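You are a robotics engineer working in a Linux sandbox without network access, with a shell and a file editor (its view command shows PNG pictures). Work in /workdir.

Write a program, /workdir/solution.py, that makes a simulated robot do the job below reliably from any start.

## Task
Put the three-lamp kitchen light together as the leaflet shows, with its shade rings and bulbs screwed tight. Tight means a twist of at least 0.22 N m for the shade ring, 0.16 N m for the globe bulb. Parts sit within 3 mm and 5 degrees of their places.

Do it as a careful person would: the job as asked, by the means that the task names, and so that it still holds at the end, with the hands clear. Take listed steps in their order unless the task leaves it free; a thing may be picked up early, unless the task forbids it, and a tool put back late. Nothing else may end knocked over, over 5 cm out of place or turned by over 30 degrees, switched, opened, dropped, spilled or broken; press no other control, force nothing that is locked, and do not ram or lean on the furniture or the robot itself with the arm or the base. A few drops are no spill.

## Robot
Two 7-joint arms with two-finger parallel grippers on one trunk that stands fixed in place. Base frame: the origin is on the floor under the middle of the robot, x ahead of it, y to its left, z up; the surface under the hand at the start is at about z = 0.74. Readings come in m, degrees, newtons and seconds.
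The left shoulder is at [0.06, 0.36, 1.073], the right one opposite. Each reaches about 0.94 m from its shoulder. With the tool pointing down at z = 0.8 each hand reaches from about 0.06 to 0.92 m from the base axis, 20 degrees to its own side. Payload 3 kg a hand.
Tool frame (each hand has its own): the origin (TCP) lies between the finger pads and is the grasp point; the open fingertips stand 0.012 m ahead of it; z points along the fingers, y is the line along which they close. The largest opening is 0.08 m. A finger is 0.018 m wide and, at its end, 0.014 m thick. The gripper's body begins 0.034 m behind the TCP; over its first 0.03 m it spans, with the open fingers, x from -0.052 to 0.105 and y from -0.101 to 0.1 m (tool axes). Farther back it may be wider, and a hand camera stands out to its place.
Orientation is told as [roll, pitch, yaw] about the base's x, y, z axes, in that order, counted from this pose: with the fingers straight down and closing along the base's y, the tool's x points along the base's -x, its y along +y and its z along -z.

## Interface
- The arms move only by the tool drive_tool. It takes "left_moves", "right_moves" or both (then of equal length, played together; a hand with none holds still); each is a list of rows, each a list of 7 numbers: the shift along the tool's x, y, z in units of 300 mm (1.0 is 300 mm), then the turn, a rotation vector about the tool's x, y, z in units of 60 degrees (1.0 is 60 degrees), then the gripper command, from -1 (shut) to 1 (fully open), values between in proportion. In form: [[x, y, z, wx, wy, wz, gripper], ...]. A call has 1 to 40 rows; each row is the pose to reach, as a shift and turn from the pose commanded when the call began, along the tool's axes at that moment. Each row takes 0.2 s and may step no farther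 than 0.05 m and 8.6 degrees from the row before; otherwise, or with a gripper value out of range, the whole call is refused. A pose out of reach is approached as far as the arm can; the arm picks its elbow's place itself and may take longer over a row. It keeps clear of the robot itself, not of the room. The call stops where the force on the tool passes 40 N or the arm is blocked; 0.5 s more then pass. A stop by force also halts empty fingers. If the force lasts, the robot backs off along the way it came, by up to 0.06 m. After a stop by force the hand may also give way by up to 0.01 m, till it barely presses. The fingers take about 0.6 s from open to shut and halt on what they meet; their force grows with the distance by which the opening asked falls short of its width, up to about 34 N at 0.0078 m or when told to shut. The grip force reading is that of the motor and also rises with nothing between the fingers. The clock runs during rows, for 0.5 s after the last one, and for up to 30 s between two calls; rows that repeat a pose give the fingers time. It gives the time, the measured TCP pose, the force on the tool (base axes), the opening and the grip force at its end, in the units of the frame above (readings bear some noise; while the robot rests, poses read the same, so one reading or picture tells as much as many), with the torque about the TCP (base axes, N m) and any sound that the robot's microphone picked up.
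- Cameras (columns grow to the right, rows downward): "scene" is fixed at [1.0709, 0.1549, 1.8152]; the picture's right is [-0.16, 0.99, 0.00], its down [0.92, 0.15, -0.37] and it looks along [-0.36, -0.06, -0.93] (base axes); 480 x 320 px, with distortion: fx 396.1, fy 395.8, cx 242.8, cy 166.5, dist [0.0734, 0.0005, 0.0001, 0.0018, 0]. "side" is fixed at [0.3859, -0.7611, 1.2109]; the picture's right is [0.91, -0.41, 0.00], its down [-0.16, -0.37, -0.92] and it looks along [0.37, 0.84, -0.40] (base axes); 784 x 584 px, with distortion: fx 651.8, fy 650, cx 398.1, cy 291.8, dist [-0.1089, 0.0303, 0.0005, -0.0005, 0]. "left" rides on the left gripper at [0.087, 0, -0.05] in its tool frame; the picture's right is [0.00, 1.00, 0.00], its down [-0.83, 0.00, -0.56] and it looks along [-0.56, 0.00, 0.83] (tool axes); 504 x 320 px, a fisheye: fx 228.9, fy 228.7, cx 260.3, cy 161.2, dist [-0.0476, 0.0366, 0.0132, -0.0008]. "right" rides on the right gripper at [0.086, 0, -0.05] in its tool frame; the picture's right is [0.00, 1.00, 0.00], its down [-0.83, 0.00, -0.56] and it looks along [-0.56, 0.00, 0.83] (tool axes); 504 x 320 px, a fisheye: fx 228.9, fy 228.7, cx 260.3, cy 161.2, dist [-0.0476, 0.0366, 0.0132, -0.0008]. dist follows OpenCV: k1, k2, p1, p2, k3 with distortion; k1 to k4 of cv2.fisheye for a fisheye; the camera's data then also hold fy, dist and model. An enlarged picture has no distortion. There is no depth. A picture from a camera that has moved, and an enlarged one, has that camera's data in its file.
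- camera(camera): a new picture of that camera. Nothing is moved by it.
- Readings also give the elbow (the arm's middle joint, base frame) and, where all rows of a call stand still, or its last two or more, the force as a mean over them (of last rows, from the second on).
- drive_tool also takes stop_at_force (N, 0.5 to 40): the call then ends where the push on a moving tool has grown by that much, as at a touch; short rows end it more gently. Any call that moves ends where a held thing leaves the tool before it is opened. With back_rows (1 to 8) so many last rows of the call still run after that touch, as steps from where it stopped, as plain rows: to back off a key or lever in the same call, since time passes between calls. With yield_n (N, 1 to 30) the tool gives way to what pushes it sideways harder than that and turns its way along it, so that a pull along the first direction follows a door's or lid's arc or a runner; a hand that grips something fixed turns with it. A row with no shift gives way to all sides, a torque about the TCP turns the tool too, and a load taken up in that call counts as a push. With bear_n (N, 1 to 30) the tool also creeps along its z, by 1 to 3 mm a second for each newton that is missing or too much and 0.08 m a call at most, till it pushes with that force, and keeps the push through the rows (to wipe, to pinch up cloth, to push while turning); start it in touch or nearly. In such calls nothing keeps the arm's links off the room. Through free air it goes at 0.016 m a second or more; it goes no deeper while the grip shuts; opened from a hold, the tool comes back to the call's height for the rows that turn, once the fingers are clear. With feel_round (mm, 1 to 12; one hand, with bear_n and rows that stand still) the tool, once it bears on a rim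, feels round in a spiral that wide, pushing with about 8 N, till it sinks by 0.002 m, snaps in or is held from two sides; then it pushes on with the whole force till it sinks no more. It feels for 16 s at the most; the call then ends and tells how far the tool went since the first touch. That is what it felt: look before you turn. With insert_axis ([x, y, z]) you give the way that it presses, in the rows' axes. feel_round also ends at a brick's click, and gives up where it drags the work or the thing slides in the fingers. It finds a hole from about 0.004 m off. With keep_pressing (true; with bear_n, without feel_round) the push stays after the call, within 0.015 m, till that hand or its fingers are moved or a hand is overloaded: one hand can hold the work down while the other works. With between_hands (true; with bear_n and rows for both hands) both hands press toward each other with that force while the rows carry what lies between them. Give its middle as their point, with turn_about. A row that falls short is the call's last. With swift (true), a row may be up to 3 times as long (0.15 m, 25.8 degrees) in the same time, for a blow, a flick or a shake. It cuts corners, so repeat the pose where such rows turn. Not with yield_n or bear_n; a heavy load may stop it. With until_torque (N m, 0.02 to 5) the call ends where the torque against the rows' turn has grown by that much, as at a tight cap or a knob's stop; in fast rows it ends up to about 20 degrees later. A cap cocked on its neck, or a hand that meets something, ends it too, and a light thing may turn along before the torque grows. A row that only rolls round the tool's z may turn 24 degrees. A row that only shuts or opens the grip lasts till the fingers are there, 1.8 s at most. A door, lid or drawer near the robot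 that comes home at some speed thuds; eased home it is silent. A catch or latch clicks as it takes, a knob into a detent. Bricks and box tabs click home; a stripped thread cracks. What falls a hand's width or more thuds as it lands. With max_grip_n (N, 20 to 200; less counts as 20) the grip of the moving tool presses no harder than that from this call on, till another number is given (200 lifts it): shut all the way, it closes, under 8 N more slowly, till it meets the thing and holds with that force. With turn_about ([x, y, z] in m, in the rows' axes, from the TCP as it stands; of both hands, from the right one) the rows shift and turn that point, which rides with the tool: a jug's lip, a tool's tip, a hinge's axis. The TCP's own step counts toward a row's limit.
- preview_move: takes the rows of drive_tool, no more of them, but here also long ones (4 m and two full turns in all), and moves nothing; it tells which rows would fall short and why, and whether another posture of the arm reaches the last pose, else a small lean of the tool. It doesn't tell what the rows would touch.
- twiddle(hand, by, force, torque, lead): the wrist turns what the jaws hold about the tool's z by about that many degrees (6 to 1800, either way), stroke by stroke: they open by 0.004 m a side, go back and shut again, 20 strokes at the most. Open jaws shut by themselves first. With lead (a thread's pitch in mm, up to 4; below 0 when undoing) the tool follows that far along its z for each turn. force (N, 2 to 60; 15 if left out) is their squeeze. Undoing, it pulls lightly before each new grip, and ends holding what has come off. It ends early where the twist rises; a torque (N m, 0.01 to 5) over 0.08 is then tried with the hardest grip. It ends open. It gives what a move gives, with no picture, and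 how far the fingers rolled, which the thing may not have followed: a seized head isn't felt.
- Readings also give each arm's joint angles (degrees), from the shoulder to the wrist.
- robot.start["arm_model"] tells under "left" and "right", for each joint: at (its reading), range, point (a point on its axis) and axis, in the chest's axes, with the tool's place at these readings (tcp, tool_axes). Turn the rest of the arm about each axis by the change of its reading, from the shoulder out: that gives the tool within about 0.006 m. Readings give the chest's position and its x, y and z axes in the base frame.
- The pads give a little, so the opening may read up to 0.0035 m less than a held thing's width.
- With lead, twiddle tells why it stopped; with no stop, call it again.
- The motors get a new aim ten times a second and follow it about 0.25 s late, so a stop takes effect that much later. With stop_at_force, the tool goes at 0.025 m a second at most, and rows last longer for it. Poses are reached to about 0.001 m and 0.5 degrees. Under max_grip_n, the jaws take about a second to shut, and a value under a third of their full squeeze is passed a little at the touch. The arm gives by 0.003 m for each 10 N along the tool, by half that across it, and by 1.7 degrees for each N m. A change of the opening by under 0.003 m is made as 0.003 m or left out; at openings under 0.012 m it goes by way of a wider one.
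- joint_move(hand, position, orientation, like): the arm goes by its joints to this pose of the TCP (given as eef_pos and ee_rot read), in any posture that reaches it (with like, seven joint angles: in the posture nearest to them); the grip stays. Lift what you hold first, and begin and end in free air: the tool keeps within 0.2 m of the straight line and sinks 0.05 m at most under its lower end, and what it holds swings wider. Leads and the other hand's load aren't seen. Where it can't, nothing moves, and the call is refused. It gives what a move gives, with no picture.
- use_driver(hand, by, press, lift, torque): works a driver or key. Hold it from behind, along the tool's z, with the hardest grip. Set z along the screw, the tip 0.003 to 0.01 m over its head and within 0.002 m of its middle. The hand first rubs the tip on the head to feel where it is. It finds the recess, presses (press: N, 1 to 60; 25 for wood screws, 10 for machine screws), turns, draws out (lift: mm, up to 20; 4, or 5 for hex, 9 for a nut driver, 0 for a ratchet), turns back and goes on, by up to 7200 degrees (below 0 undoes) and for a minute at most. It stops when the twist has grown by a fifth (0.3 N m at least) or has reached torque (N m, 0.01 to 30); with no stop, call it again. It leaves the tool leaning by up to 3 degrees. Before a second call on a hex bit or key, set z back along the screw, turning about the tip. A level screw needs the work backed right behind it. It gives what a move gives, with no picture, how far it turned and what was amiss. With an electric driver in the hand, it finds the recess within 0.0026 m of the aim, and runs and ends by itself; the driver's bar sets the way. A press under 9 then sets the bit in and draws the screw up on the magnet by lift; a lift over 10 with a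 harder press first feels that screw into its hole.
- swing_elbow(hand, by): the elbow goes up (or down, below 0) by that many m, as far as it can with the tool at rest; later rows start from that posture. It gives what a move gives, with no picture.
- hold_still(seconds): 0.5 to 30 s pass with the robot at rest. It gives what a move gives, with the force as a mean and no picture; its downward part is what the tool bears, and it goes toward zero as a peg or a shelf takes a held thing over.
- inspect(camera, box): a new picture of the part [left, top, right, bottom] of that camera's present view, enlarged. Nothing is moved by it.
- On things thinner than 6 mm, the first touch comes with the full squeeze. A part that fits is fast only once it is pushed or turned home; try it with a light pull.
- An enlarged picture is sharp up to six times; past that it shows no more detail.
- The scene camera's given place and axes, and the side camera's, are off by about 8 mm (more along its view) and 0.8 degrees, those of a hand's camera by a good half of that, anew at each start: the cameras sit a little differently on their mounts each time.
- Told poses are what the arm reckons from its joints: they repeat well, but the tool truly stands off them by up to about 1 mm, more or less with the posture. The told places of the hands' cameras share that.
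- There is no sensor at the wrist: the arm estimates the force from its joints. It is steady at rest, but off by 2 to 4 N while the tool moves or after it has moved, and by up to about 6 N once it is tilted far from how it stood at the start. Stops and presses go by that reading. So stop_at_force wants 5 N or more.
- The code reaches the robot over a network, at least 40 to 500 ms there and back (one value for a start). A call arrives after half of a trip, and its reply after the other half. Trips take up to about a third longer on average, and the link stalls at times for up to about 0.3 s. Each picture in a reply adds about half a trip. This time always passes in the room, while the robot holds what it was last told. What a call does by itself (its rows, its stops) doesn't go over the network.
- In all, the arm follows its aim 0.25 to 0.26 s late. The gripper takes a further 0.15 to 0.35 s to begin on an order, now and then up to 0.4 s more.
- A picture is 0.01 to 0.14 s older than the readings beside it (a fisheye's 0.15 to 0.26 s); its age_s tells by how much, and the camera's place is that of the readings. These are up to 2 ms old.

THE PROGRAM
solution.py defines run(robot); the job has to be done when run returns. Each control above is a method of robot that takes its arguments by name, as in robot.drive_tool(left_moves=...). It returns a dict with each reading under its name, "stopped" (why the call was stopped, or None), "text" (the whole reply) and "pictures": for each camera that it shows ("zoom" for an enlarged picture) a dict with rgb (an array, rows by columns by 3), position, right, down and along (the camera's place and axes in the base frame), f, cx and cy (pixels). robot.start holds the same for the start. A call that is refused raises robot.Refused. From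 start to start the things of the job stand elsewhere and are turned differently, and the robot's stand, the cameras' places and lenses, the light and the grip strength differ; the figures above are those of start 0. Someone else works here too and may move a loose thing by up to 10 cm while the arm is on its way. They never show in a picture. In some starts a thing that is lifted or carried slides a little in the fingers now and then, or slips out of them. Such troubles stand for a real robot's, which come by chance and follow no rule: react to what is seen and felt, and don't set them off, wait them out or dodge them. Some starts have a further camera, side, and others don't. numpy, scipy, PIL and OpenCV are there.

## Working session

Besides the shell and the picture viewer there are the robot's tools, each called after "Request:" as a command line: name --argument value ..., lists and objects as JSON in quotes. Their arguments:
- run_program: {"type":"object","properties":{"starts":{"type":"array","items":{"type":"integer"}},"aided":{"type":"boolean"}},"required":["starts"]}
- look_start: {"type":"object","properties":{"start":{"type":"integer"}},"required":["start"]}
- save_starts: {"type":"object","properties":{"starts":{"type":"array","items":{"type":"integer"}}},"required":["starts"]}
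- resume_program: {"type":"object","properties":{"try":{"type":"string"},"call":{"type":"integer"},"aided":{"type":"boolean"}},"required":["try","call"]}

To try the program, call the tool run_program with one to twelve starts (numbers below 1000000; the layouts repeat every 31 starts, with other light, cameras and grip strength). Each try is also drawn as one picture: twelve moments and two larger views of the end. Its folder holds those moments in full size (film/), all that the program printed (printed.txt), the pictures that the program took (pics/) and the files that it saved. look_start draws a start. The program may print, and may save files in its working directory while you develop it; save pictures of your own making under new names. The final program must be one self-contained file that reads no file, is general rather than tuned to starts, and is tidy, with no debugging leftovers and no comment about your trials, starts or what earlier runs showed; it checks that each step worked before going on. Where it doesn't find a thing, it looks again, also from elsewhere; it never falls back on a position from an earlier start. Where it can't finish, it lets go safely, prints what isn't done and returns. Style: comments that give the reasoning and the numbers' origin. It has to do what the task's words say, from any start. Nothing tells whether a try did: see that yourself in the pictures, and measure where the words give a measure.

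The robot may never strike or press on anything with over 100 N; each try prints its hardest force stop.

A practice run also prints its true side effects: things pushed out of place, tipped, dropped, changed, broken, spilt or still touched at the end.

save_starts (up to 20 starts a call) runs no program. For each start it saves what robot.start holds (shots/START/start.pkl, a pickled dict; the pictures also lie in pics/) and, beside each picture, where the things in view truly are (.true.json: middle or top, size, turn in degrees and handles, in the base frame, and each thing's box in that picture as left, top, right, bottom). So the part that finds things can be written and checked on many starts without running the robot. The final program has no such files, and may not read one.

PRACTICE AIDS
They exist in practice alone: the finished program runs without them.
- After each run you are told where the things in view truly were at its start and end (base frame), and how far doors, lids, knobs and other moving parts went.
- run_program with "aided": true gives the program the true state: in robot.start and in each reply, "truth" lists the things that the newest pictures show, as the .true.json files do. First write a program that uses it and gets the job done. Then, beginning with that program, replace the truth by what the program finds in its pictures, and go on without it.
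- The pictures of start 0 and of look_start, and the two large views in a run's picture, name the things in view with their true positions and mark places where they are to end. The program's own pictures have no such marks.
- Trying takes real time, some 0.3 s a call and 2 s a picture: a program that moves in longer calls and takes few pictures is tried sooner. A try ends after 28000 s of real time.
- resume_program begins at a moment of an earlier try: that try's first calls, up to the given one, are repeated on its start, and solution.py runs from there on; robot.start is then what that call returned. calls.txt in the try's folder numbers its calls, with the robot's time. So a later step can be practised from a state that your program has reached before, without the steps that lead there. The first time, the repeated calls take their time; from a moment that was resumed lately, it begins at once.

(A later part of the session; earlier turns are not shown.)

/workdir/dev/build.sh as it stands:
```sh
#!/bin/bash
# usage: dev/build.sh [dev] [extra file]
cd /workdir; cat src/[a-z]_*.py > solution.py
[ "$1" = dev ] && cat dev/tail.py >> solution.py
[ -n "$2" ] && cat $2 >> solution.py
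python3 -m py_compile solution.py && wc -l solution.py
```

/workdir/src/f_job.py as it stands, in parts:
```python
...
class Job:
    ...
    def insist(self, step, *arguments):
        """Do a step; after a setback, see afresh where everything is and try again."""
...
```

Request:
run_program --starts '[300,301,302,303,304,305,306,307,308,309,310,311]'

```text
start 300: the program ran to its end; ended at 837 s after 434 calls; force stops 0; side effects: none; picture: runs/028_start300/film.png
truly, at the start (base frame, m): three-lamp light bar middle [0.806, 0.07, 0.793], turned -82.0 degrees; brass sleeve middle [0.6, 0.33, 0.757], turned -71.0 degrees; barn shade middle [0.635, 0.497, 0.757], turned -87.0 degrees; brass sleeve middle [0.685, 0.245, 0.757], turned -95.0 degrees; barn shade middle [0.85, 0.47, 0.757], turned -108.0 degrees; brass sleeve middle [0.597, 0.198, 0.757], turned -100.0 degrees; barn shade middle [0.858, -0.294, 0.757], turned -100.0 degrees; shade ring middle [0.681, 0.167, 0.748], turned -74.0 degrees; globe bulb middle [0.662, -0.167, 0.783], turned -88.0 degrees; shade ring middle [0.683, 0.031, 0.748], turned -73.0 degrees; globe bulb middle [0.665, -0.232, 0.783], turned -88.0 degrees; shade ring middle [0.596, -0.023, 0.748], turned -102.0 degrees; globe bulb middle [0.667, -0.297, 0.783], turned -88.0 degrees; bulb holder card middle [0.665, -0.232, 0.752], turned -88.0 degrees
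truly, at the end (base frame, m): three-lamp light bar middle [0.8, 0.155, 0.793], turned -106.0 degrees; brass sleeve middle [0.8, 0.154, 0.811], turned -84.0 degrees; barn shade middle [0.799, 0.155, 0.846], turned -117.0 degrees; brass sleeve middle [0.755, -0.003, 0.811], turned -95.0 degrees; barn shade middle [0.844, 0.314, 0.846], turned -123.0 degrees; brass sleeve middle [0.845, 0.313, 0.811], turned -87.0 degrees; barn shade middle [0.755, -0.003, 0.846], turned -97.0 degrees; shade ring middle [0.8, 0.155, 0.839], turned 88.0 degrees; globe bulb middle [0.845, 0.314, 0.862], turned -32.0 degrees; shade ring middle [0.845, 0.314, 0.839], turned 98.0 degrees; globe bulb middle [0.8, 0.155, 0.862], turned -41.0 degrees; shade ring middle [0.755, -0.004, 0.839], turned 38.0 degrees; globe bulb middle [0.755, -0.004, 0.862], turned -67.0 degrees; bulb holder card middle [0.665, -0.232, 0.752], turned -88.0 degrees
Setback: the ring did not get down to the table
Setback: the sleeve is no longer where it was
The right ring took a twist of 0.76 N m.
The middle ring took a twist of 0.50 N m.
The left ring took a twist of 0.54 N m.
The left bulb took a twist of 0.56 N m.
The middle bulb took a twist of 0.64 N m.
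The right bulb took a twist of 0.85 N m.
The light is assembled, with rings and bulbs tight.

start 301: the program ran to its end; ended at 820 s after 398 calls; force stops 0; side effects: none; picture: runs/028_start301/film.png
truly, at the start (base frame, m): three-lamp light bar middle [0.815, 0.1, 0.793], turned -81.0 degrees; brass sleeve middle [0.609, 0.353, 0.757], turned -63.0 degrees; barn shade middle [0.671, 0.491, 0.757], turned -94.0 degrees; brass sleeve middle [0.685, 0.322, 0.757], turned -78.0 degrees; barn shade middle [0.936, 0.442, 0.757], turned -73.0 degrees; brass sleeve middle [0.685, 0.198, 0.757], turned -74.0 degrees; barn shade middle [0.894, -0.235, 0.757], turned -81.0 degrees; shade ring middle [0.606, 0.121, 0.748], turned -85.0 degrees; globe bulb middle [0.6, -0.175, 0.783], turned -92.0 degrees; shade ring middle [0.601, 0.005, 0.748], turned -62.0 degrees; globe bulb middle [0.597, -0.24, 0.783], turned -92.0 degrees; shade ring middle [0.68, -0.034, 0.748], turned -90.0 degrees; globe bulb middle [0.595, -0.305, 0.783], turned -92.0 degrees; bulb holder card middle [0.597, -0.24, 0.752], turned -92.0 degrees
truly, at the end (base frame, m): three-lamp light bar middle [0.788, 0.136, 0.793], turned -105.0 degrees; brass sleeve middle [0.788, 0.136, 0.811], turned -79.0 degrees; barn shade middle [0.788, 0.137, 0.846], turned -119.0 degrees; brass sleeve middle [0.832, 0.295, 0.811], turned -80.0 degrees; barn shade middle [0.831, 0.296, 0.846], turned -84.0 degrees; brass sleeve middle [0.745, -0.024, 0.811], turned -89.0 degrees; barn shade middle [0.745, -0.023, 0.846], turned -59.0 degrees; shade ring middle [0.788, 0.136, 0.839], turned 94.0 degrees; globe bulb middle [0.832, 0.295, 0.862], turned -41.0 degrees; shade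 ring middle [0.832, 0.295, 0.839], turned 118.0 degrees; globe bulb middle [0.788, 0.136, 0.862], turned -49.0 degrees; shade ring middle [0.744, -0.023, 0.839], turned 33.0 degrees; globe bulb middle [0.744, -0.023, 0.862], turned -72.0 degrees; bulb holder card middle [0.597, -0.24, 0.752], turned -92.0 degrees
The right ring took a twist of 0.81 N m.
The middle ring took a twist of 0.73 N m.
The left ring took a twist of 0.78 N m.
The left bulb took a twist of 0.72 N m.
The middle bulb took a twist of 0.82 N m.
The right bulb took a twist of 0.66 N m.
The light is assembled, with rings and bulbs tight.

start 302: the program ran to its end; ended at 982 s after 411 calls; force stops 0; side effects: none; picture: runs/028_start302/film.png
truly, at the start (base frame, m): three-lamp light bar middle [0.782, 0.128, 0.793], turned -94.0 degrees; brass sleeve middle [0.67, 0.345, 0.757], turned -87.0 degrees; barn shade middle [0.647, 0.468, 0.757], turned -98.0 degrees; brass sleeve middle [0.652, 0.242, 0.757], turned -87.0 degrees; barn shade middle [0.88, 0.484, 0.757], turned -86.0 degrees; brass sleeve middle [0.62, 0.176, 0.757], turned -90.0 degrees; barn shade middle [0.846, -0.264, 0.757], turned -103.0 degrees; shade ring middle [0.668, 0.094, 0.748], turned -115.0 degrees; globe bulb middle [0.695, -0.205, 0.783], turned -100.0 degrees; shade ring middle [0.628, 0.014, 0.748], turned -94.0 degrees; globe bulb middle [0.684, -0.269, 0.783], turned -100.0 degrees; shade ring middle [0.645, -0.108, 0.748], turned -67.0 degrees; globe bulb middle [0.672, -0.333, 0.783], turned -100.0 degrees; bulb holder card middle [0.684, -0.269, 0.752], turned -100.0 degrees
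truly, at the end (base frame, m): three-lamp light bar middle [0.798, 0.144, 0.793], turned -106.0 degrees; brass sleeve middle [0.751, -0.014, 0.811], turned -73.0 degrees; barn shade middle [0.797, 0.144, 0.846], turned -123.0 degrees; brass sleeve middle [0.845, 0.302, 0.811], turned -80.0 degrees; barn shade middle [0.844, 0.303, 0.846], turned -103.0 degrees; brass sleeve middle [0.799, 0.144, 0.811], turned -132.0 degrees; barn shade middle [0.752, -0.015, 0.846], turned -122.0 degrees; shade ring middle [0.844, 0.302, 0.839], turned 68.0 degrees; globe bulb middle [0.844, 0.302, 0.862], turned -33.0 degrees; shade ring middle [0.798, 0.144, 0.839], turned 105.0 degrees; globe bulb middle [0.798, 0.144, 0.862], turned -112.0 degrees; shade ring middle [0.751, -0.014, 0.839], turned 58.0 degrees; globe bulb middle [0.751, -0.014, 0.862], turned -76.0 degrees; bulb holder card middle [0.684, -0.269, 0.752], turned -100.0 degrees
The right ring took a twist of 0.74 N m.
The middle ring took a twist of 0.63 N m.
The left ring took a twist of 0.62 N m.
The left bulb took a twist of 0.66 N m.
The middle bulb took a twist of 0.86 N m.
The right bulb took a twist of 0.51 N m.
The light is assembled, with rings and bulbs tight.

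start 303: the program ran to its end; ended at 924 s after 403 calls; force stops 0; side effects: none; picture: runs/028_start303/film.png
truly, at the start (base frame, m): three-lamp light bar middle [0.759, 0.13, 0.793], turned -90.0 degrees; brass sleeve middle [0.666, 0.362, 0.757], turned -85.0 degrees; barn shade middle [0.649, 0.486, 0.757], turned -95.0 degrees; brass sleeve middle [0.64, 0.241, 0.757], turned -89.0 degrees; barn shade middle [0.92, 0.471, 0.757], turned -121.0 degrees; brass sleeve middle [0.635, 0.175, 0.757], turned -90.0 degrees; barn shade middle [0.863, -0.286, 0.757], turned -121.0 degrees; shade ring middle [0.668, 0.097, 0.748], turned -78.0 degrees; globe bulb middle [0.612, -0.202, 0.783], turned -65.0 degrees; shade ring middle [0.594, -0.001, 0.748], turned -93.0 degrees; globe bulb middle [0.639, -0.261, 0.783], turned -65.0 degrees; shade ring middle [0.594, -0.083, 0.748], turned -106.0 degrees; globe bulb middle [0.666, -0.32, 0.783], turned -65.0 degrees; bulb holder card middle [0.639, -0.261, 0.752], turned -65.0 degrees
truly, at the end (base frame, m): three-lamp light bar middle [0.745, 0.139, 0.793], turned -90.0 degrees; brass sleeve middle [0.743, -0.027, 0.811], turned -79.0 degrees; barn shade middle [0.745, 0.139, 0.846], turned -122.0 degrees; brass sleeve middle [0.745, 0.139, 0.811], turned -155.0 degrees; barn shade middle [0.745, 0.304, 0.846], turned -129.0 degrees; brass sleeve middle [0.745, 0.303, 0.811], turned -78.0 degrees; barn shade middle [0.743, -0.028, 0.846], turned -80.0 degrees; shade ring middle [0.745, 0.139, 0.839], turned 72.0 degrees; globe bulb middle [0.746, 0.304, 0.862], turned -23.0 degrees; shade ring middle [0.746, 0.304, 0.839], turned 112.0 degrees; globe bulb middle [0.745, 0.139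, 0.862], turned -31.0 degrees; shade ring middle [0.743, -0.026, 0.839], turned 43.0 degrees; globe bulb middle [0.743, -0.026, 0.862], turned -43.0 degrees; bulb holder card middle [0.639, -0.261, 0.752], turned -65.0 degrees
The right ring took a twist of 0.62 N m.
The middle ring took a twist of 0.41 N m.
The left ring took a twist of 0.58 N m.
The left bulb took a twist of 0.90 N m.
Setback: the left arm was stopped: stopped in row 5 (left hand): the held thing left the tool; the commanded pose is now the measured one
The middle bulb took a twist of 0.70 N m.
The right bulb took a twist of 0.80 N m.
The light is assembled, with rings and bulbs tight.

start 304: the program ran to its end; ended at 1025 s after 467 calls; force stops 0; side effects: none; picture: runs/028_start304/film.png
truly, at the start (base frame, m): three-lamp light bar middle [0.789, 0.062, 0.793], turned -93.0 degrees; brass sleeve middle [0.656, 0.334, 0.757], turned -79.0 degrees; barn shade middle [0.67, 0.459, 0.757], turned -87.0 degrees; brass sleeve middle [0.604, 0.267, 0.757], turned -91.0 degrees; barn shade middle [0.881, 0.465, 0.757], turned -85.0 degrees; brass sleeve middle [0.651, 0.169, 0.757], turned -104.0 degrees; barn shade middle [0.886, -0.282, 0.757], turned -87.0 degrees; shade ring middle [0.661, 0.088, 0.748], turned -98.0 degrees; globe bulb middle [0.625, -0.191, 0.783], turned -84.0 degrees; shade ring middle [0.628, 0.007, 0.748], turned -91.0 degrees; globe bulb middle [0.631, -0.256, 0.783], turned -84.0 degrees; shade ring middle [0.684, -0.08, 0.748], turned -104.0 degrees; globe bulb middle [0.638, -0.32, 0.783], turned -84.0 degrees; bulb holder card middle [0.631, -0.256, 0.752], turned -84.0 degrees
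truly, at the end (base frame, m): three-lamp light bar middle [0.789, 0.14, 0.793], turned -106.0 degrees; brass sleeve middle [0.834, 0.299, 0.811], turned -130.0 degrees; barn shade middle [0.788, 0.141, 0.846], turned -120.0 degrees; brass sleeve middle [0.789, 0.14, 0.811], turned -105.0 degrees; barn shade middle [0.834, 0.299, 0.846], turned -101.0 degrees; brass sleeve middle [0.744, -0.018, 0.811], turned -98.0 degrees; barn shade middle [0.744, -0.018, 0.846], turned -68.0 degrees; shade ring middle [0.835, 0.299, 0.839], turned 89.0 degrees; globe bulb middle [0.835, 0.299, 0.862], turned -42.0 degrees; shade ring middle [0.789, 0.14, 0.839], turned 131.0 degrees; globe bulb middle [0.789, 0.14, 0.862], turned -48.0 degrees; shade ring middle [0.743, -0.018, 0.839], turned -37.0 degrees; globe bulb middle [0.743, -0.018, 0.862], turned -61.0 degrees; bulb holder card middle [0.631, -0.255, 0.752], turned -84.0 degrees
The right ring took a twist of 0.82 N m.
The middle ring took a twist of 0.62 N m.
The left ring took a twist of 0.86 N m.
Setback: the left arm was stopped: stopped in row 5 (left hand): the held thing left the tool; the commanded pose is now the measured one
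The left bulb took a twist of 0.55 N m.
The middle bulb took a twist of 0.60 N m.
The right bulb took a twist of 0.87 N m.
The light is assembled, with rings and bulbs tight.

start 305: the program ran to its end; ended at 816 s after 420 calls; force stops 0; side effects: none; picture: runs/028_start305/film.png
truly, at the start (base frame, m): three-lamp light bar middle [0.812, 0.128, 0.793], turned -94.0 degrees; brass sleeve middle [0.629, 0.324, 0.757], turned -80.0 degrees; barn shade middle [0.669, 0.458, 0.757], turned -96.0 degrees; brass sleeve middle [0.709, 0.191, 0.757], turned -82.0 degrees; barn shade middle [0.84, 0.462, 0.757], turned -90.0 degrees; brass sleeve middle [0.602, 0.208, 0.757], turned -112.0 degrees; barn shade middle [0.837, -0.227, 0.757], turned -66.0 degrees; shade ring middle [0.678, 0.089, 0.748], turned -93.0 degrees; globe bulb middle [0.654, -0.175, 0.783], turned -101.0 degrees; shade ring middle [0.601, 0.046, 0.748], turned -99.0 degrees; globe bulb middle [0.641, -0.238, 0.783], turned -101.0 degrees; shade ring middle [0.585, -0.062, 0.748], turned -92.0 degrees; globe bulb middle [0.628, -0.302, 0.783], turned -101.0 degrees; bulb holder card middle [0.641, -0.238, 0.752], turned -101.0 degrees
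truly, at the end (base frame, m): three-lamp light bar middle [0.79, 0.133, 0.793], turned -105.0 degrees; brass sleeve middle [0.832, 0.292, 0.811], turned -78.0 degrees; barn shade middle [0.79, 0.133, 0.846], turned -119.0 degrees; brass sleeve middle [0.748, -0.026, 0.811], turned -84.0 degrees; barn shade middle [0.831, 0.293, 0.846], turned -108.0 degrees; brass sleeve middle [0.79, 0.133, 0.811], turned -114.0 degrees; barn shade middle [0.747, -0.027, 0.846], turned -71.0 degrees; shade ring middle [0.832, 0.292, 0.839], turned 127.0 degrees; globe bulb middle [0.832, 0.292, 0.862], turned -34.0 degrees; shade ring middle [0.79, 0.133, 0.839], turned 116.0 degrees; globe bulb middle [0.79, 0.133, 0.862], turned -42.0 degrees; shade ring middle [0.748, -0.027, 0.839], turned 74.0 degrees; globe bulb middle [0.748, -0.027, 0.862], turned -81.0 degrees; bulb holder card middle [0.641, -0.238, 0.752], turned -101.0 degrees
Setback: the sleeve is no longer where it was
The right ring took a twist of 0.83 N m.
The middle ring took a twist of 0.66 N m.
The left ring took a twist of 0.59 N m.
The left bulb took a twist of 0.44 N m.
The middle bulb took a twist of 0.63 N m.
The right bulb took a twist of 0.50 N m.
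The light is assembled, with rings and bulbs tight.

start 306: the program ran to its end; ended at 770 s after 429 calls; force stops 0; side effects: none; picture: runs/028_start306/film.png
truly, at the start (base frame, m): three-lamp light bar middle [0.807, 0.076, 0.793], turned -82.0 degrees; brass sleeve middle [0.607, 0.347, 0.757], turned -77.0 degrees; barn shade middle [0.654, 0.484, 0.757], turned -104.0 degrees; brass sleeve middle [0.6, 0.272, 0.757], turned -111.0 degrees; barn shade middle [0.908, 0.479, 0.757], turned -112.0 degrees; brass sleeve middle [0.681, 0.258, 0.757], turned -116.0 degrees; barn shade middle [0.813, -0.278, 0.757], turned -92.0 degrees; shade ring middle [0.598, 0.086, 0.748], turned -86.0 degrees; globe bulb middle [0.631, -0.166, 0.783], turned -74.0 degrees; shade ring middle [0.635, 0.009, 0.748], turned -76.0 degrees; globe bulb middle [0.649, -0.228, 0.783], turned -74.0 degrees; shade ring middle [0.634, -0.07, 0.748], turned -87.0 degrees; globe bulb middle [0.668, -0.291, 0.783], turned -74.0 degrees; bulb holder card middle [0.649, -0.228, 0.752], turned -74.0 degrees
truly, at the end (base frame, m): three-lamp light bar middle [0.797, 0.148, 0.793], turned -106.0 degrees; brass sleeve middle [0.844, 0.307, 0.811], turned -79.0 degrees; barn shade middle [0.797, 0.149, 0.846], turned -135.0 degrees; brass sleeve middle [0.798, 0.148, 0.811], turned -69.0 degrees; barn shade middle [0.844, 0.308, 0.846], turned -128.0 degrees; brass sleeve middle [0.75, -0.01, 0.811], turned -135.0 degrees; barn shade middle [0.751, -0.011, 0.846], turned -116.0 degrees; shade ring middle [0.797, 0.148, 0.839], turned 109.0 degrees; globe bulb middle [0.843, 0.307, 0.862], turned -35.0 degrees; shade ring middle [0.843, 0.307, 0.839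], turned 125.0 degrees; globe bulb middle [0.797, 0.148, 0.862], turned -45.0 degrees; shade ring middle [0.751, -0.01, 0.839], turned 47.0 degrees; globe bulb middle [0.751, -0.01, 0.862], turned -52.0 degrees; bulb holder card middle [0.649, -0.229, 0.752], turned -74.0 degrees
The right ring took a twist of 0.78 N m.
The middle ring took a twist of 0.76 N m.
The left ring took a twist of 0.78 N m.
The left bulb took a twist of 0.77 N m.
The middle bulb took a twist of 0.56 N m.
The right bulb took a twist of 0.82 N m.
The light is assembled, with rings and bulbs tight.

start 307: the program ran to its end; ended at 846 s after 422 calls; force stops 0; side effects: none; picture: runs/028_start307/film.png
truly, at the start (base frame, m): three-lamp light bar middle [0.812, 0.123, 0.793], turned -81.0 degrees; brass sleeve middle [0.627, 0.327, 0.757], turned -93.0 degrees; barn shade middle [0.657, 0.48, 0.757], turned -82.0 degrees; brass sleeve middle [0.644, 0.246, 0.757], turned -78.0 degrees; barn shade middle [0.944, 0.475, 0.757], turned -111.0 degrees; brass sleeve middle [0.653, 0.17, 0.757], turned -109.0 degrees; barn shade middle [0.843, -0.307, 0.757], turned -97.0 degrees; shade ring middle [0.602, 0.087, 0.748], turned -74.0 degrees; globe bulb middle [0.674, -0.179, 0.783], turned -106.0 degrees; shade ring middle [0.684, 0.037, 0.748], turned -104.0 degrees; globe bulb middle [0.656, -0.241, 0.783], turned -106.0 degrees; shade ring middle [0.693, -0.081, 0.748], turned -93.0 degrees; globe bulb middle [0.638, -0.304, 0.783], turned -106.0 degrees; bulb holder card middle [0.656, -0.241, 0.752], turned -106.0 degrees
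truly, at the end (base frame, m): three-lamp light bar middle [0.799, 0.152, 0.793], turned -106.0 degrees; brass sleeve middle [0.8, 0.152, 0.811], turned -82.0 degrees; barn shade middle [0.799, 0.152, 0.846], turned -112.0 degrees; brass sleeve middle [0.845, 0.311, 0.811], turned -72.0 degrees; barn shade middle [0.845, 0.31, 0.846], turned -127.0 degrees; brass sleeve middle [0.755, -0.007, 0.811], turned -95.0 degrees; barn shade middle [0.754, -0.007, 0.846], turned -97.0 degrees; shade ring middle [0.799, 0.152, 0.839], turned 109.0 degrees; globe bulb middle [0.844, 0.311, 0.862], turned -39.0 degrees; shade ring middle [0.844, 0.311, 0.839], turned 61.0 degrees; globe bulb middle [0.799, 0.152, 0.862], turned -41.0 degrees; shade ring middle [0.754, -0.007, 0.839], turned 79.0 degrees; globe bulb middle [0.754, -0.007, 0.862], turned -84.0 degrees; bulb holder card middle [0.656, -0.241, 0.752], turned -106.0 degrees
The right ring took a twist of 0.55 N m.
The middle ring took a twist of 0.62 N m.
The left ring took a twist of 0.58 N m.
The left bulb took a twist of 0.67 N m.
The middle bulb took a twist of 0.66 N m.
The right bulb took a twist of 0.59 N m.
The light is assembled, with rings and bulbs tight.

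start 308: the program ran to its end; ended at 892 s after 425 calls; force stops 0; side effects: none; picture: runs/028_start308/film.png
truly, at the start (base frame, m): three-lamp light bar middle [0.774, 0.126, 0.793], turned -83.0 degrees; brass sleeve middle [0.634, 0.32, 0.757], turned -92.0 degrees; barn shade middle [0.654, 0.476, 0.757], turned -92.0 degrees; brass sleeve middle [0.634, 0.246, 0.757], turned -95.0 degrees; barn shade middle [0.875, 0.485, 0.757], turned -65.0 degrees; brass sleeve middle [0.653, 0.175, 0.757], turned -102.0 degrees; barn shade middle [0.842, -0.25, 0.757], turned -81.0 degrees; shade ring middle [0.635, 0.097, 0.748], turned -98.0 degrees; globe bulb middle [0.619, -0.175, 0.783], turned -62.0 degrees; shade ring middle [0.631, 0.017, 0.748], turned -106.0 degrees; globe bulb middle [0.65, -0.232, 0.783], turned -62.0 degrees; shade ring middle [0.63, -0.074, 0.748], turned -86.0 degrees; globe bulb middle [0.681, -0.289, 0.783], turned -62.0 degrees; bulb holder card middle [0.65, -0.232, 0.752], turned -62.0 degrees
truly, at the end (base frame, m): three-lamp light bar middle [0.79, 0.15, 0.793], turned -104.0 degrees; brass sleeve middle [0.789, 0.15, 0.811], turned -62.0 degrees; barn shade middle [0.789, 0.151, 0.846], turned -118.0 degrees; brass sleeve middle [0.83, 0.31, 0.811], turned -87.0 degrees; barn shade middle [0.829, 0.31, 0.846], turned -84.0 degrees; brass sleeve middle [0.749, -0.01, 0.811], turned -71.0 degrees; barn shade middle [0.749, -0.01, 0.846], turned -60.0 degrees; shade ring middle [0.79, 0.15, 0.839], turned 107.0 degrees; globe bulb middle [0.829, 0.31, 0.862], turned -21.0 degrees; shade ring middle [0.829, 0.31, 0.839], turned 98.0 degrees; globe bulb middle [0.79, 0.15, 0.862], turned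 -32.0 degrees; shade ring middle [0.75, -0.01, 0.839], turned 79.0 degrees; globe bulb middle [0.75, -0.01, 0.862], turned -42.0 degrees; bulb holder card middle [0.65, -0.232, 0.752], turned -62.0 degrees
Setback: the shade is no longer where it was
The right ring took a twist of 0.65 N m.
The middle ring took a twist of 0.61 N m.
The left ring took a twist of 0.59 N m.
The left bulb took a twist of 0.93 N m.
The middle bulb took a twist of 0.52 N m.
The right bulb took a twist of 0.76 N m.
The light is assembled, with rings and bulbs tight.

start 309: the program ran to its end; ended at 870 s after 392 calls; force stops 0; side effects: none; picture: runs/028_start309/film.png
truly, at the start (base frame, m): three-lamp light bar middle [0.789, 0.096, 0.793], turned -91.0 degrees; brass sleeve middle [0.61, 0.339, 0.757], turned -96.0 degrees; barn shade middle [0.659, 0.483, 0.757], turned -77.0 degrees; brass sleeve middle [0.621, 0.27, 0.757], turned -93.0 degrees; barn shade middle [0.865, 0.501, 0.757], turned -65.0 degrees; brass sleeve middle [0.649, 0.19, 0.757], turned -71.0 degrees; barn shade middle [0.93, -0.281, 0.757], turned -86.0 degrees; shade ring middle [0.635, 0.111, 0.748], turned -75.0 degrees; globe bulb middle [0.709, -0.226, 0.783], turned -93.0 degrees; shade ring middle [0.597, 0.003, 0.748], turned -79.0 degrees; globe bulb middle [0.706, -0.291, 0.783], turned -93.0 degrees; shade ring middle [0.639, -0.094, 0.748], turned -57.0 degrees; globe bulb middle [0.702, -0.356, 0.783], turned -93.0 degrees; bulb holder card middle [0.706, -0.291, 0.752], turned -93.0 degrees
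truly, at the end (base frame, m): three-lamp light bar middle [0.768, 0.149, 0.793], turned -98.0 degrees; brass sleeve middle [0.768, 0.149, 0.811], turned -70.0 degrees; barn shade middle [0.767, 0.149, 0.846], turned -105.0 degrees; brass sleeve middle [0.79, 0.313, 0.811], turned -89.0 degrees; barn shade middle [0.789, 0.313, 0.846], turned -84.0 degrees; brass sleeve middle [0.746, -0.014, 0.811], turned -43.0 degrees; barn shade middle [0.745, -0.015, 0.846], turned -65.0 degrees; shade ring middle [0.768, 0.149, 0.839], turned 96.0 degrees; globe bulb middle [0.79, 0.313, 0.862], turned -31.0 degrees; shade ring middle [0.79, 0.313, 0.839], turned 63.0 degrees; globe bulb middle [0.768, 0.149, 0.862], turned -109.0 degrees; shade ring middle [0.746, -0.014, 0.839], turned 81.0 degrees; globe bulb middle [0.746, -0.014, 0.862], turned -66.0 degrees; bulb holder card middle [0.706, -0.291, 0.752], turned -93.0 degrees
The right ring took a twist of 0.65 N m.
The middle ring took a twist of 0.62 N m.
The left ring took a twist of 0.70 N m.
The left bulb took a twist of 0.59 N m.
The middle bulb took a twist of 0.57 N m.
The right bulb took a twist of 0.92 N m.
The light is assembled, with rings and bulbs tight.

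start 310: the program ran to its end; ended at 757 s after 394 calls; force stops 0; side effects: none; picture: runs/028_start310/film.png
truly, at the start (base frame, m): three-lamp light bar middle [0.808, 0.13, 0.793], turned -97.0 degrees; brass sleeve middle [0.586, 0.347, 0.757], turned -84.0 degrees; barn shade middle [0.654, 0.502, 0.757], turned -98.0 degrees; brass sleeve middle [0.67, 0.304, 0.757], turned -80.0 degrees; barn shade middle [0.882, 0.467, 0.757], turned -100.0 degrees; brass sleeve middle [0.627, 0.211, 0.757], turned -104.0 degrees; barn shade middle [0.824, -0.265, 0.757], turned -90.0 degrees; shade ring middle [0.643, 0.09, 0.748], turned -109.0 degrees; globe bulb middle [0.683, -0.223, 0.783], turned -98.0 degrees; shade ring middle [0.658, 0.007, 0.748], turned -90.0 degrees; globe bulb middle [0.674, -0.287, 0.783], turned -98.0 degrees; shade ring middle [0.631, -0.099, 0.748], turned -108.0 degrees; globe bulb middle [0.665, -0.352, 0.783], turned -98.0 degrees; bulb holder card middle [0.674, -0.287, 0.752], turned -98.0 degrees
truly, at the end (base frame, m): three-lamp light bar middle [0.794, 0.143, 0.793], turned -106.0 degrees; brass sleeve middle [0.794, 0.143, 0.811], turned -99.0 degrees; barn shade middle [0.794, 0.144, 0.846], turned -128.0 degrees; brass sleeve middle [0.748, -0.015, 0.811], turned -104.0 degrees; barn shade middle [0.839, 0.301, 0.846], turned -111.0 degrees; brass sleeve middle [0.839, 0.302, 0.811], turned -94.0 degrees; barn shade middle [0.749, -0.016, 0.846], turned -120.0 degrees; shade ring middle [0.794, 0.143, 0.839], turned 64.0 degrees; globe bulb middle [0.839, 0.302, 0.862], turned -29.0 degrees; shade ring middle [0.839, 0.302, 0.839], turned 118.0 degrees; globe bulb middle [0.794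, 0.143, 0.862], turned -109.0 degrees; shade ring middle [0.749, -0.015, 0.839], turned 19.0 degrees; globe bulb middle [0.749, -0.015, 0.862], turned -72.0 degrees; bulb holder card middle [0.674, -0.287, 0.752], turned -98.0 degrees
The right ring took a twist of 0.89 N m.
The middle ring took a twist of 0.88 N m.
The left ring took a twist of 0.56 N m.
The left bulb took a twist of 0.71 N m.
The middle bulb took a twist of 0.67 N m.
The right bulb took a twist of 0.90 N m.
The light is assembled, with rings and bulbs tight.

start 311: the program ran to its end; ended at 803 s after 398 calls; force stops 0; side effects: none; picture: runs/028_start311/film.png
truly, at the start (base frame, m): three-lamp light bar middle [0.831, 0.129, 0.793], turned -75.0 degrees; brass sleeve middle [0.61, 0.352, 0.757], turned -105.0 degrees; barn shade middle [0.654, 0.519, 0.757], turned -108.0 degrees; brass sleeve middle [0.677, 0.246, 0.757], turned -75.0 degrees; barn shade middle [0.935, 0.474, 0.757], turned -99.0 degrees; brass sleeve middle [0.602, 0.203, 0.757], turned -79.0 degrees; barn shade middle [0.839, -0.28, 0.757], turned -101.0 degrees; shade ring middle [0.684, 0.145, 0.748], turned -96.0 degrees; globe bulb middle [0.675, -0.204, 0.783], turned -118.0 degrees; shade ring middle [0.61, 0.041, 0.748], turned -52.0 degrees; globe bulb middle [0.645, -0.261, 0.783], turned -118.0 degrees; shade ring middle [0.619, -0.06, 0.748], turned -100.0 degrees; globe bulb middle [0.615, -0.319, 0.783], turned -118.0 degrees; bulb holder card middle [0.645, -0.261, 0.752], turned -118.0 degrees
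truly, at the end (base frame, m): three-lamp light bar middle [0.783, 0.158, 0.793], turned -100.0 degrees; brass sleeve middle [0.782, 0.158, 0.811], turned -121.0 degrees; barn shade middle [0.782, 0.158, 0.846], turned -137.0 degrees; brass sleeve middle [0.753, -0.004, 0.811], turned -94.0 degrees; barn shade middle [0.811, 0.321, 0.846], turned -107.0 degrees; brass sleeve middle [0.812, 0.32, 0.811], turned -67.0 degrees; barn shade middle [0.753, -0.004, 0.846], turned -97.0 degrees; shade ring middle [0.783, 0.158, 0.839], turned 89.0 degrees; globe bulb middle [0.811, 0.321, 0.862], turned -36.0 degrees; shade ring middle [0.811, 0.321, 0.839], turned 144.0 degrees; globe bulb middle [0.783, 0.158, 0.862], turned -45.0 degrees; shade ring middle [0.754, -0.004, 0.839], turned 49.0 degrees; globe bulb middle [0.754, -0.004, 0.862], turned -95.0 degrees; bulb holder card middle [0.645, -0.261, 0.752], turned -118.0 degrees
Setback: the shade is no longer where it was
The right ring took a twist of 0.62 N m.
The middle ring took a twist of 0.87 N m.
The left ring took a twist of 0.81 N m.
The left bulb took a twist of 0.90 N m.
The middle bulb took a twist of 0.81 N m.
The right bulb took a twist of 0.57 N m.
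The light is assembled, with rings and bulbs tight.
```

```bash
cd /workdir && cp solution.py old/solution_028.py
sed -n 1,3p runs/028_start300/calls.txt | cut -c1-200; grep -n "stop" runs/028_start300/calls.txt | head -12 | cut -c1-260
```

```text
1 2.8 s drive_tool
2 5.0 s drive_tool
3 5.2 s camera
```

View /workdir/runs/028_start300/film.png

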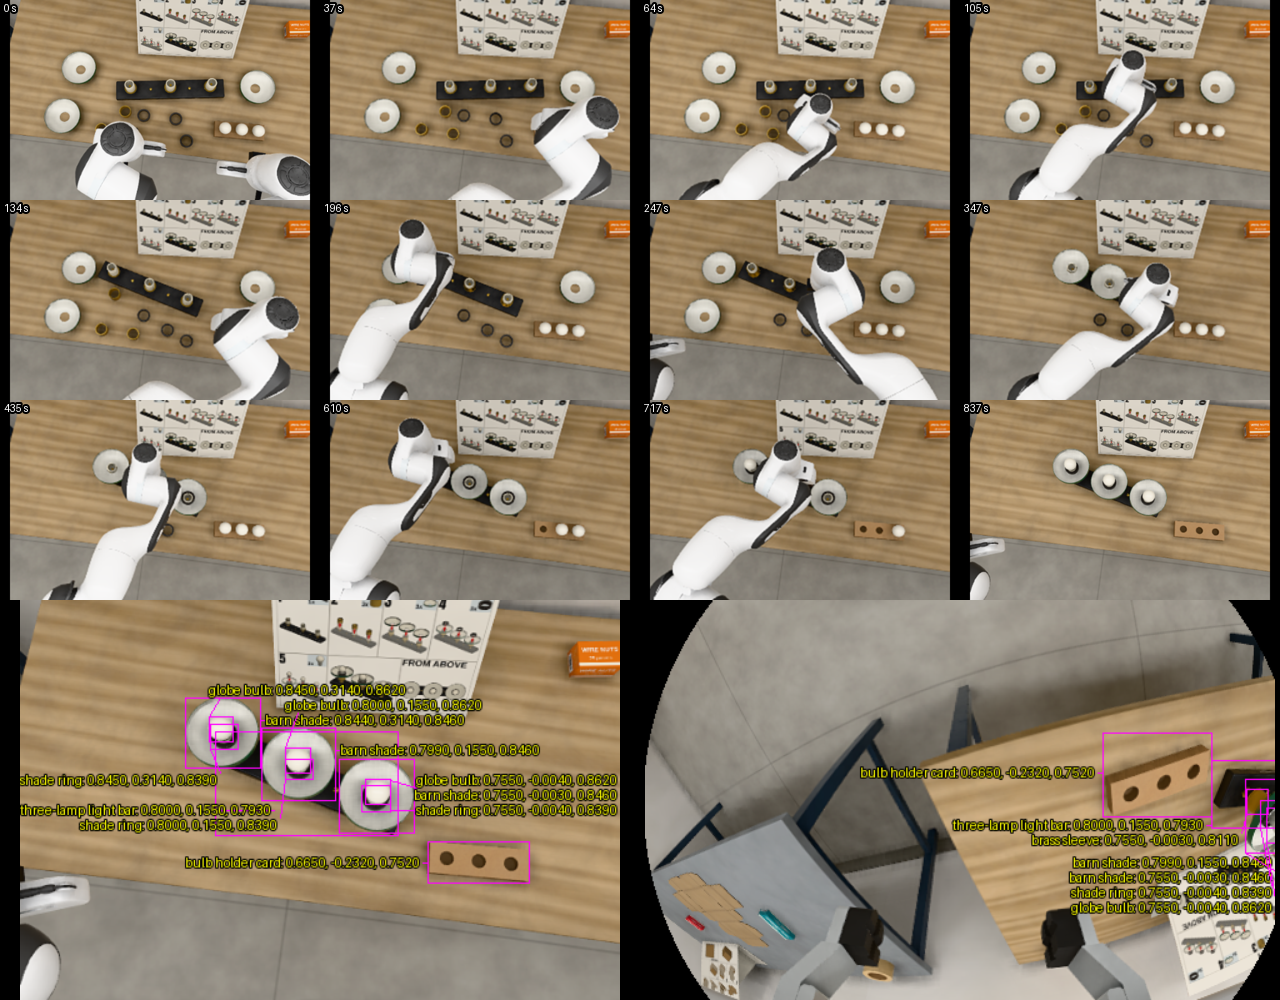

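```bash
cd /workdir && cat > dev/x_bar.py <<'E'
def _assemble(s):
    s.insist(s.locate_bar); s.insist(s.survey); s.insist(s.place_bar)
Job.assemble=_assemble
E
dev/build.sh dev dev/x_bar.py
```

```text
1253 solution.py
```

Request:
run_program --starts '[300]' --aided true

```text
start 300: the program ran to its end; ended at 81 s after 48 calls; force stops 0; side effects: none; picture: runs/029_start300/film.png
truly, at the start (base frame, m): three-lamp light bar middle [0.806, 0.07, 0.793], turned -82.0 degrees; brass sleeve middle [0.6, 0.33, 0.757], turned -71.0 degrees; barn shade middle [0.635, 0.497, 0.757], turned -87.0 degrees; brass sleeve middle [0.685, 0.245, 0.757], turned -95.0 degrees; barn shade middle [0.85, 0.47, 0.757], turned -108.0 degrees; brass sleeve middle [0.597, 0.198, 0.757], turned -100.0 degrees; barn shade middle [0.858, -0.294, 0.757], turned -100.0 degrees; shade ring middle [0.681, 0.167, 0.748], turned -74.0 degrees; globe bulb middle [0.662, -0.167, 0.783], turned -88.0 degrees; shade ring middle [0.683, 0.031, 0.748], turned -73.0 degrees; globe bulb middle [0.665, -0.232, 0.783], turned -88.0 degrees; shade ring middle [0.596, -0.023, 0.748], turned -102.0 degrees; globe bulb middle [0.667, -0.297, 0.783], turned -88.0 degrees; bulb holder card middle [0.665, -0.232, 0.752], turned -88.0 degrees
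truly, at the end (base frame, m): three-lamp light bar middle [0.8, 0.153, 0.793], turned -105.0 degrees; brass sleeve middle [0.6, 0.33, 0.757], turned -71.0 degrees; barn shade middle [0.635, 0.497, 0.757], turned -87.0 degrees; brass sleeve middle [0.685, 0.245, 0.757], turned -95.0 degrees; barn shade middle [0.85, 0.47, 0.757], turned -108.0 degrees; brass sleeve middle [0.597, 0.198, 0.757], turned -100.0 degrees; barn shade middle [0.858, -0.294, 0.757], turned -100.0 degrees; shade ring middle [0.681, 0.167, 0.748], turned -74.0 degrees; globe bulb middle [0.662, -0.167, 0.783], turned -88.0 degrees; shade ring middle [0.631, 0.06, 0.748], turned -97.0 degrees; globe bulb middle [0.665, -0.232, 0.783], turned -88.0 degrees; shade ring middle [0.596, -0.023, 0.748], turned -102.0 degrees; globe bulb middle [0.667, -0.297, 0.783], turned -88.0 degrees; bulb holder card middle [0.665, -0.232, 0.752], turned -88.0 degrees
80 Not done: left sleeve, middle sleeve, right sleeve, left shade, middle shade, right shade, left ring, middle ring, right ring, left bulb, middle bulb,
```

```bash
cd /workdir && cp old/solution_028.py solution.py; awk '/> set_aside/{on=1} on{print; n++} n>24{exit}' runs/029_start300/log.txt | sed -E 's/ J \[[^]]*\]//' | cut -c1-250
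```

```text
  37.4 > set_aside left ring[682 32 740] [843 313 845 799 154 845 755 -5 845] ()
  37.4 > take left ring[682 32 740]
  37.4   c28 l n15  [682.1 31.6 809.7] [0.0 0.2 -27.5] F [0.3 -2.4 1.2] Tz 0.13 w 68.0 0.1  
  42.7  search ring v29 take sup 0.81 d [0.3 -1.1 0.0] ax [0.0 0.0] dT[-0.7 -0.1 0.0] tilt 0
  42.7   c30 l n5 {'stop_at_force': 7} [682.0 30.4 755.3] [0.0 0.2 -28.0] F [-0.4 -1.9 -0.6] Tz 0.11 w 68.0 0.1  
  45.9   c31 l n1 {'max_grip_n': 200} [682.0 30.5 755.2] [0.0 0.2 -28.0] F [-0.4 -1.9 -0.5] Tz 0.12 w 51.7 40.0  
  47.7 > put_down left ring[-0 0 15] [630 60 740]
  47.7   c32 l n14  [629.2 60.5 939.7] [0.1 -0.1 -51.7] F [0.6 -0.4 -0.9] Tz 0.17 w 51.5 39.2  
  51.1  fit ring v33 look_in_hand sup 0.80 d [-0.4 -0.5 -4.8] ax [-0.6 0.5] dT[-0.8 0.3 -0.3] tilt 0
  51.1   c34 l n8  [629.9 60.5 779.5] [0.1 -0.1 -51.6] F [0.4 -0.1 0.8] Tz 0.24 w 51.5 39.3  
  53.5   c35 l n5 {'stop_at_force': 7} [630.3 60.0 760.0] [0.1 -0.1 -51.6] F [0.1 0.6 0.9] Tz 0.21 w 51.5 39.5  
  55.3   c36 l n1  [630.2 60.0 760.0] [0.1 -0.1 -51.6] F [-0.2 0.8 0.4] Tz 0.19 w 68.5 0.0  
  56.5 > take left socket[806 70 845]
  56.5   c37 l n20  [805.3 70.4 874.5] [-0.1 -0.6 -21.4] F [0.8 -0.1 -0.8] Tz 0.12 w 60.5 0.1  
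  61.1  search socket v38 take sup 0.93 d [-0.9 -0.2 0.0] ax [0.0 0.0] dT[-0.8 -0.1 0.0]
  61.1   c39 l n5 {'stop_at_force': 7} [804.8 70.0 819.9] [-0.1 -0.6 -21.4] F [0.5 -0.2 0.1] Tz 0.19 w 60.5 0.0  
  64.3   c40 l n1 {'max_grip_n': 200} [804.8 70.1 820.0] [-0.1 -0.6 -21.4] F [-0.2 -0.2 0.1] Tz 0.23 w 39.0 40.1  
  66.1   c41 l n21  [799.4 153.7 820.1] [-0.1 -0.4 -45.3] F [-0.2 -1.0 -14.8] Tz 0.23 w 39.0 39.8  
  70.9   c42 l n1  [799.6 153.7 820.5] [-0.1 -0.4 -45.3] F [0.1 -0.1 -1.2] Tz 0.09 w 60.0 0.0  
  72.1 > locate_bar
  72.1   c43 l n16  [679.5 120.0 1060.5] [0.1 0.0 0.1] F [0.1 0.5 0.3] Tz -0.1 w 80.0 0.0  
  75.9  search socket v45 locate_bar sup 0.82 d [5.4 -0.2 0.0] ax [0.0 0.0] dT[2.3 1.3 0.0]
  75.9  search socket v46 locate_bar sup 0.95 d [7.0 -1.4 0.0] ax [0.0 0.0] dT[1.2 0.9 0.0]
  75.9  search socket v47 locate_bar sup 0.93 d [8.4 -2.3 0.0] ax [0.0 0.0] dT[-0.3 0.7 0.0]
  75.9    sockets [845.0 313.7 801.2 153.9 757.0 -5.7]
```

```bash
cd /workdir && cat src/[a-z]_*.py | cmp - solution.py && cmp solution.py old/solution_028.py && echo "final build in place"
```

```text
final build in place
```

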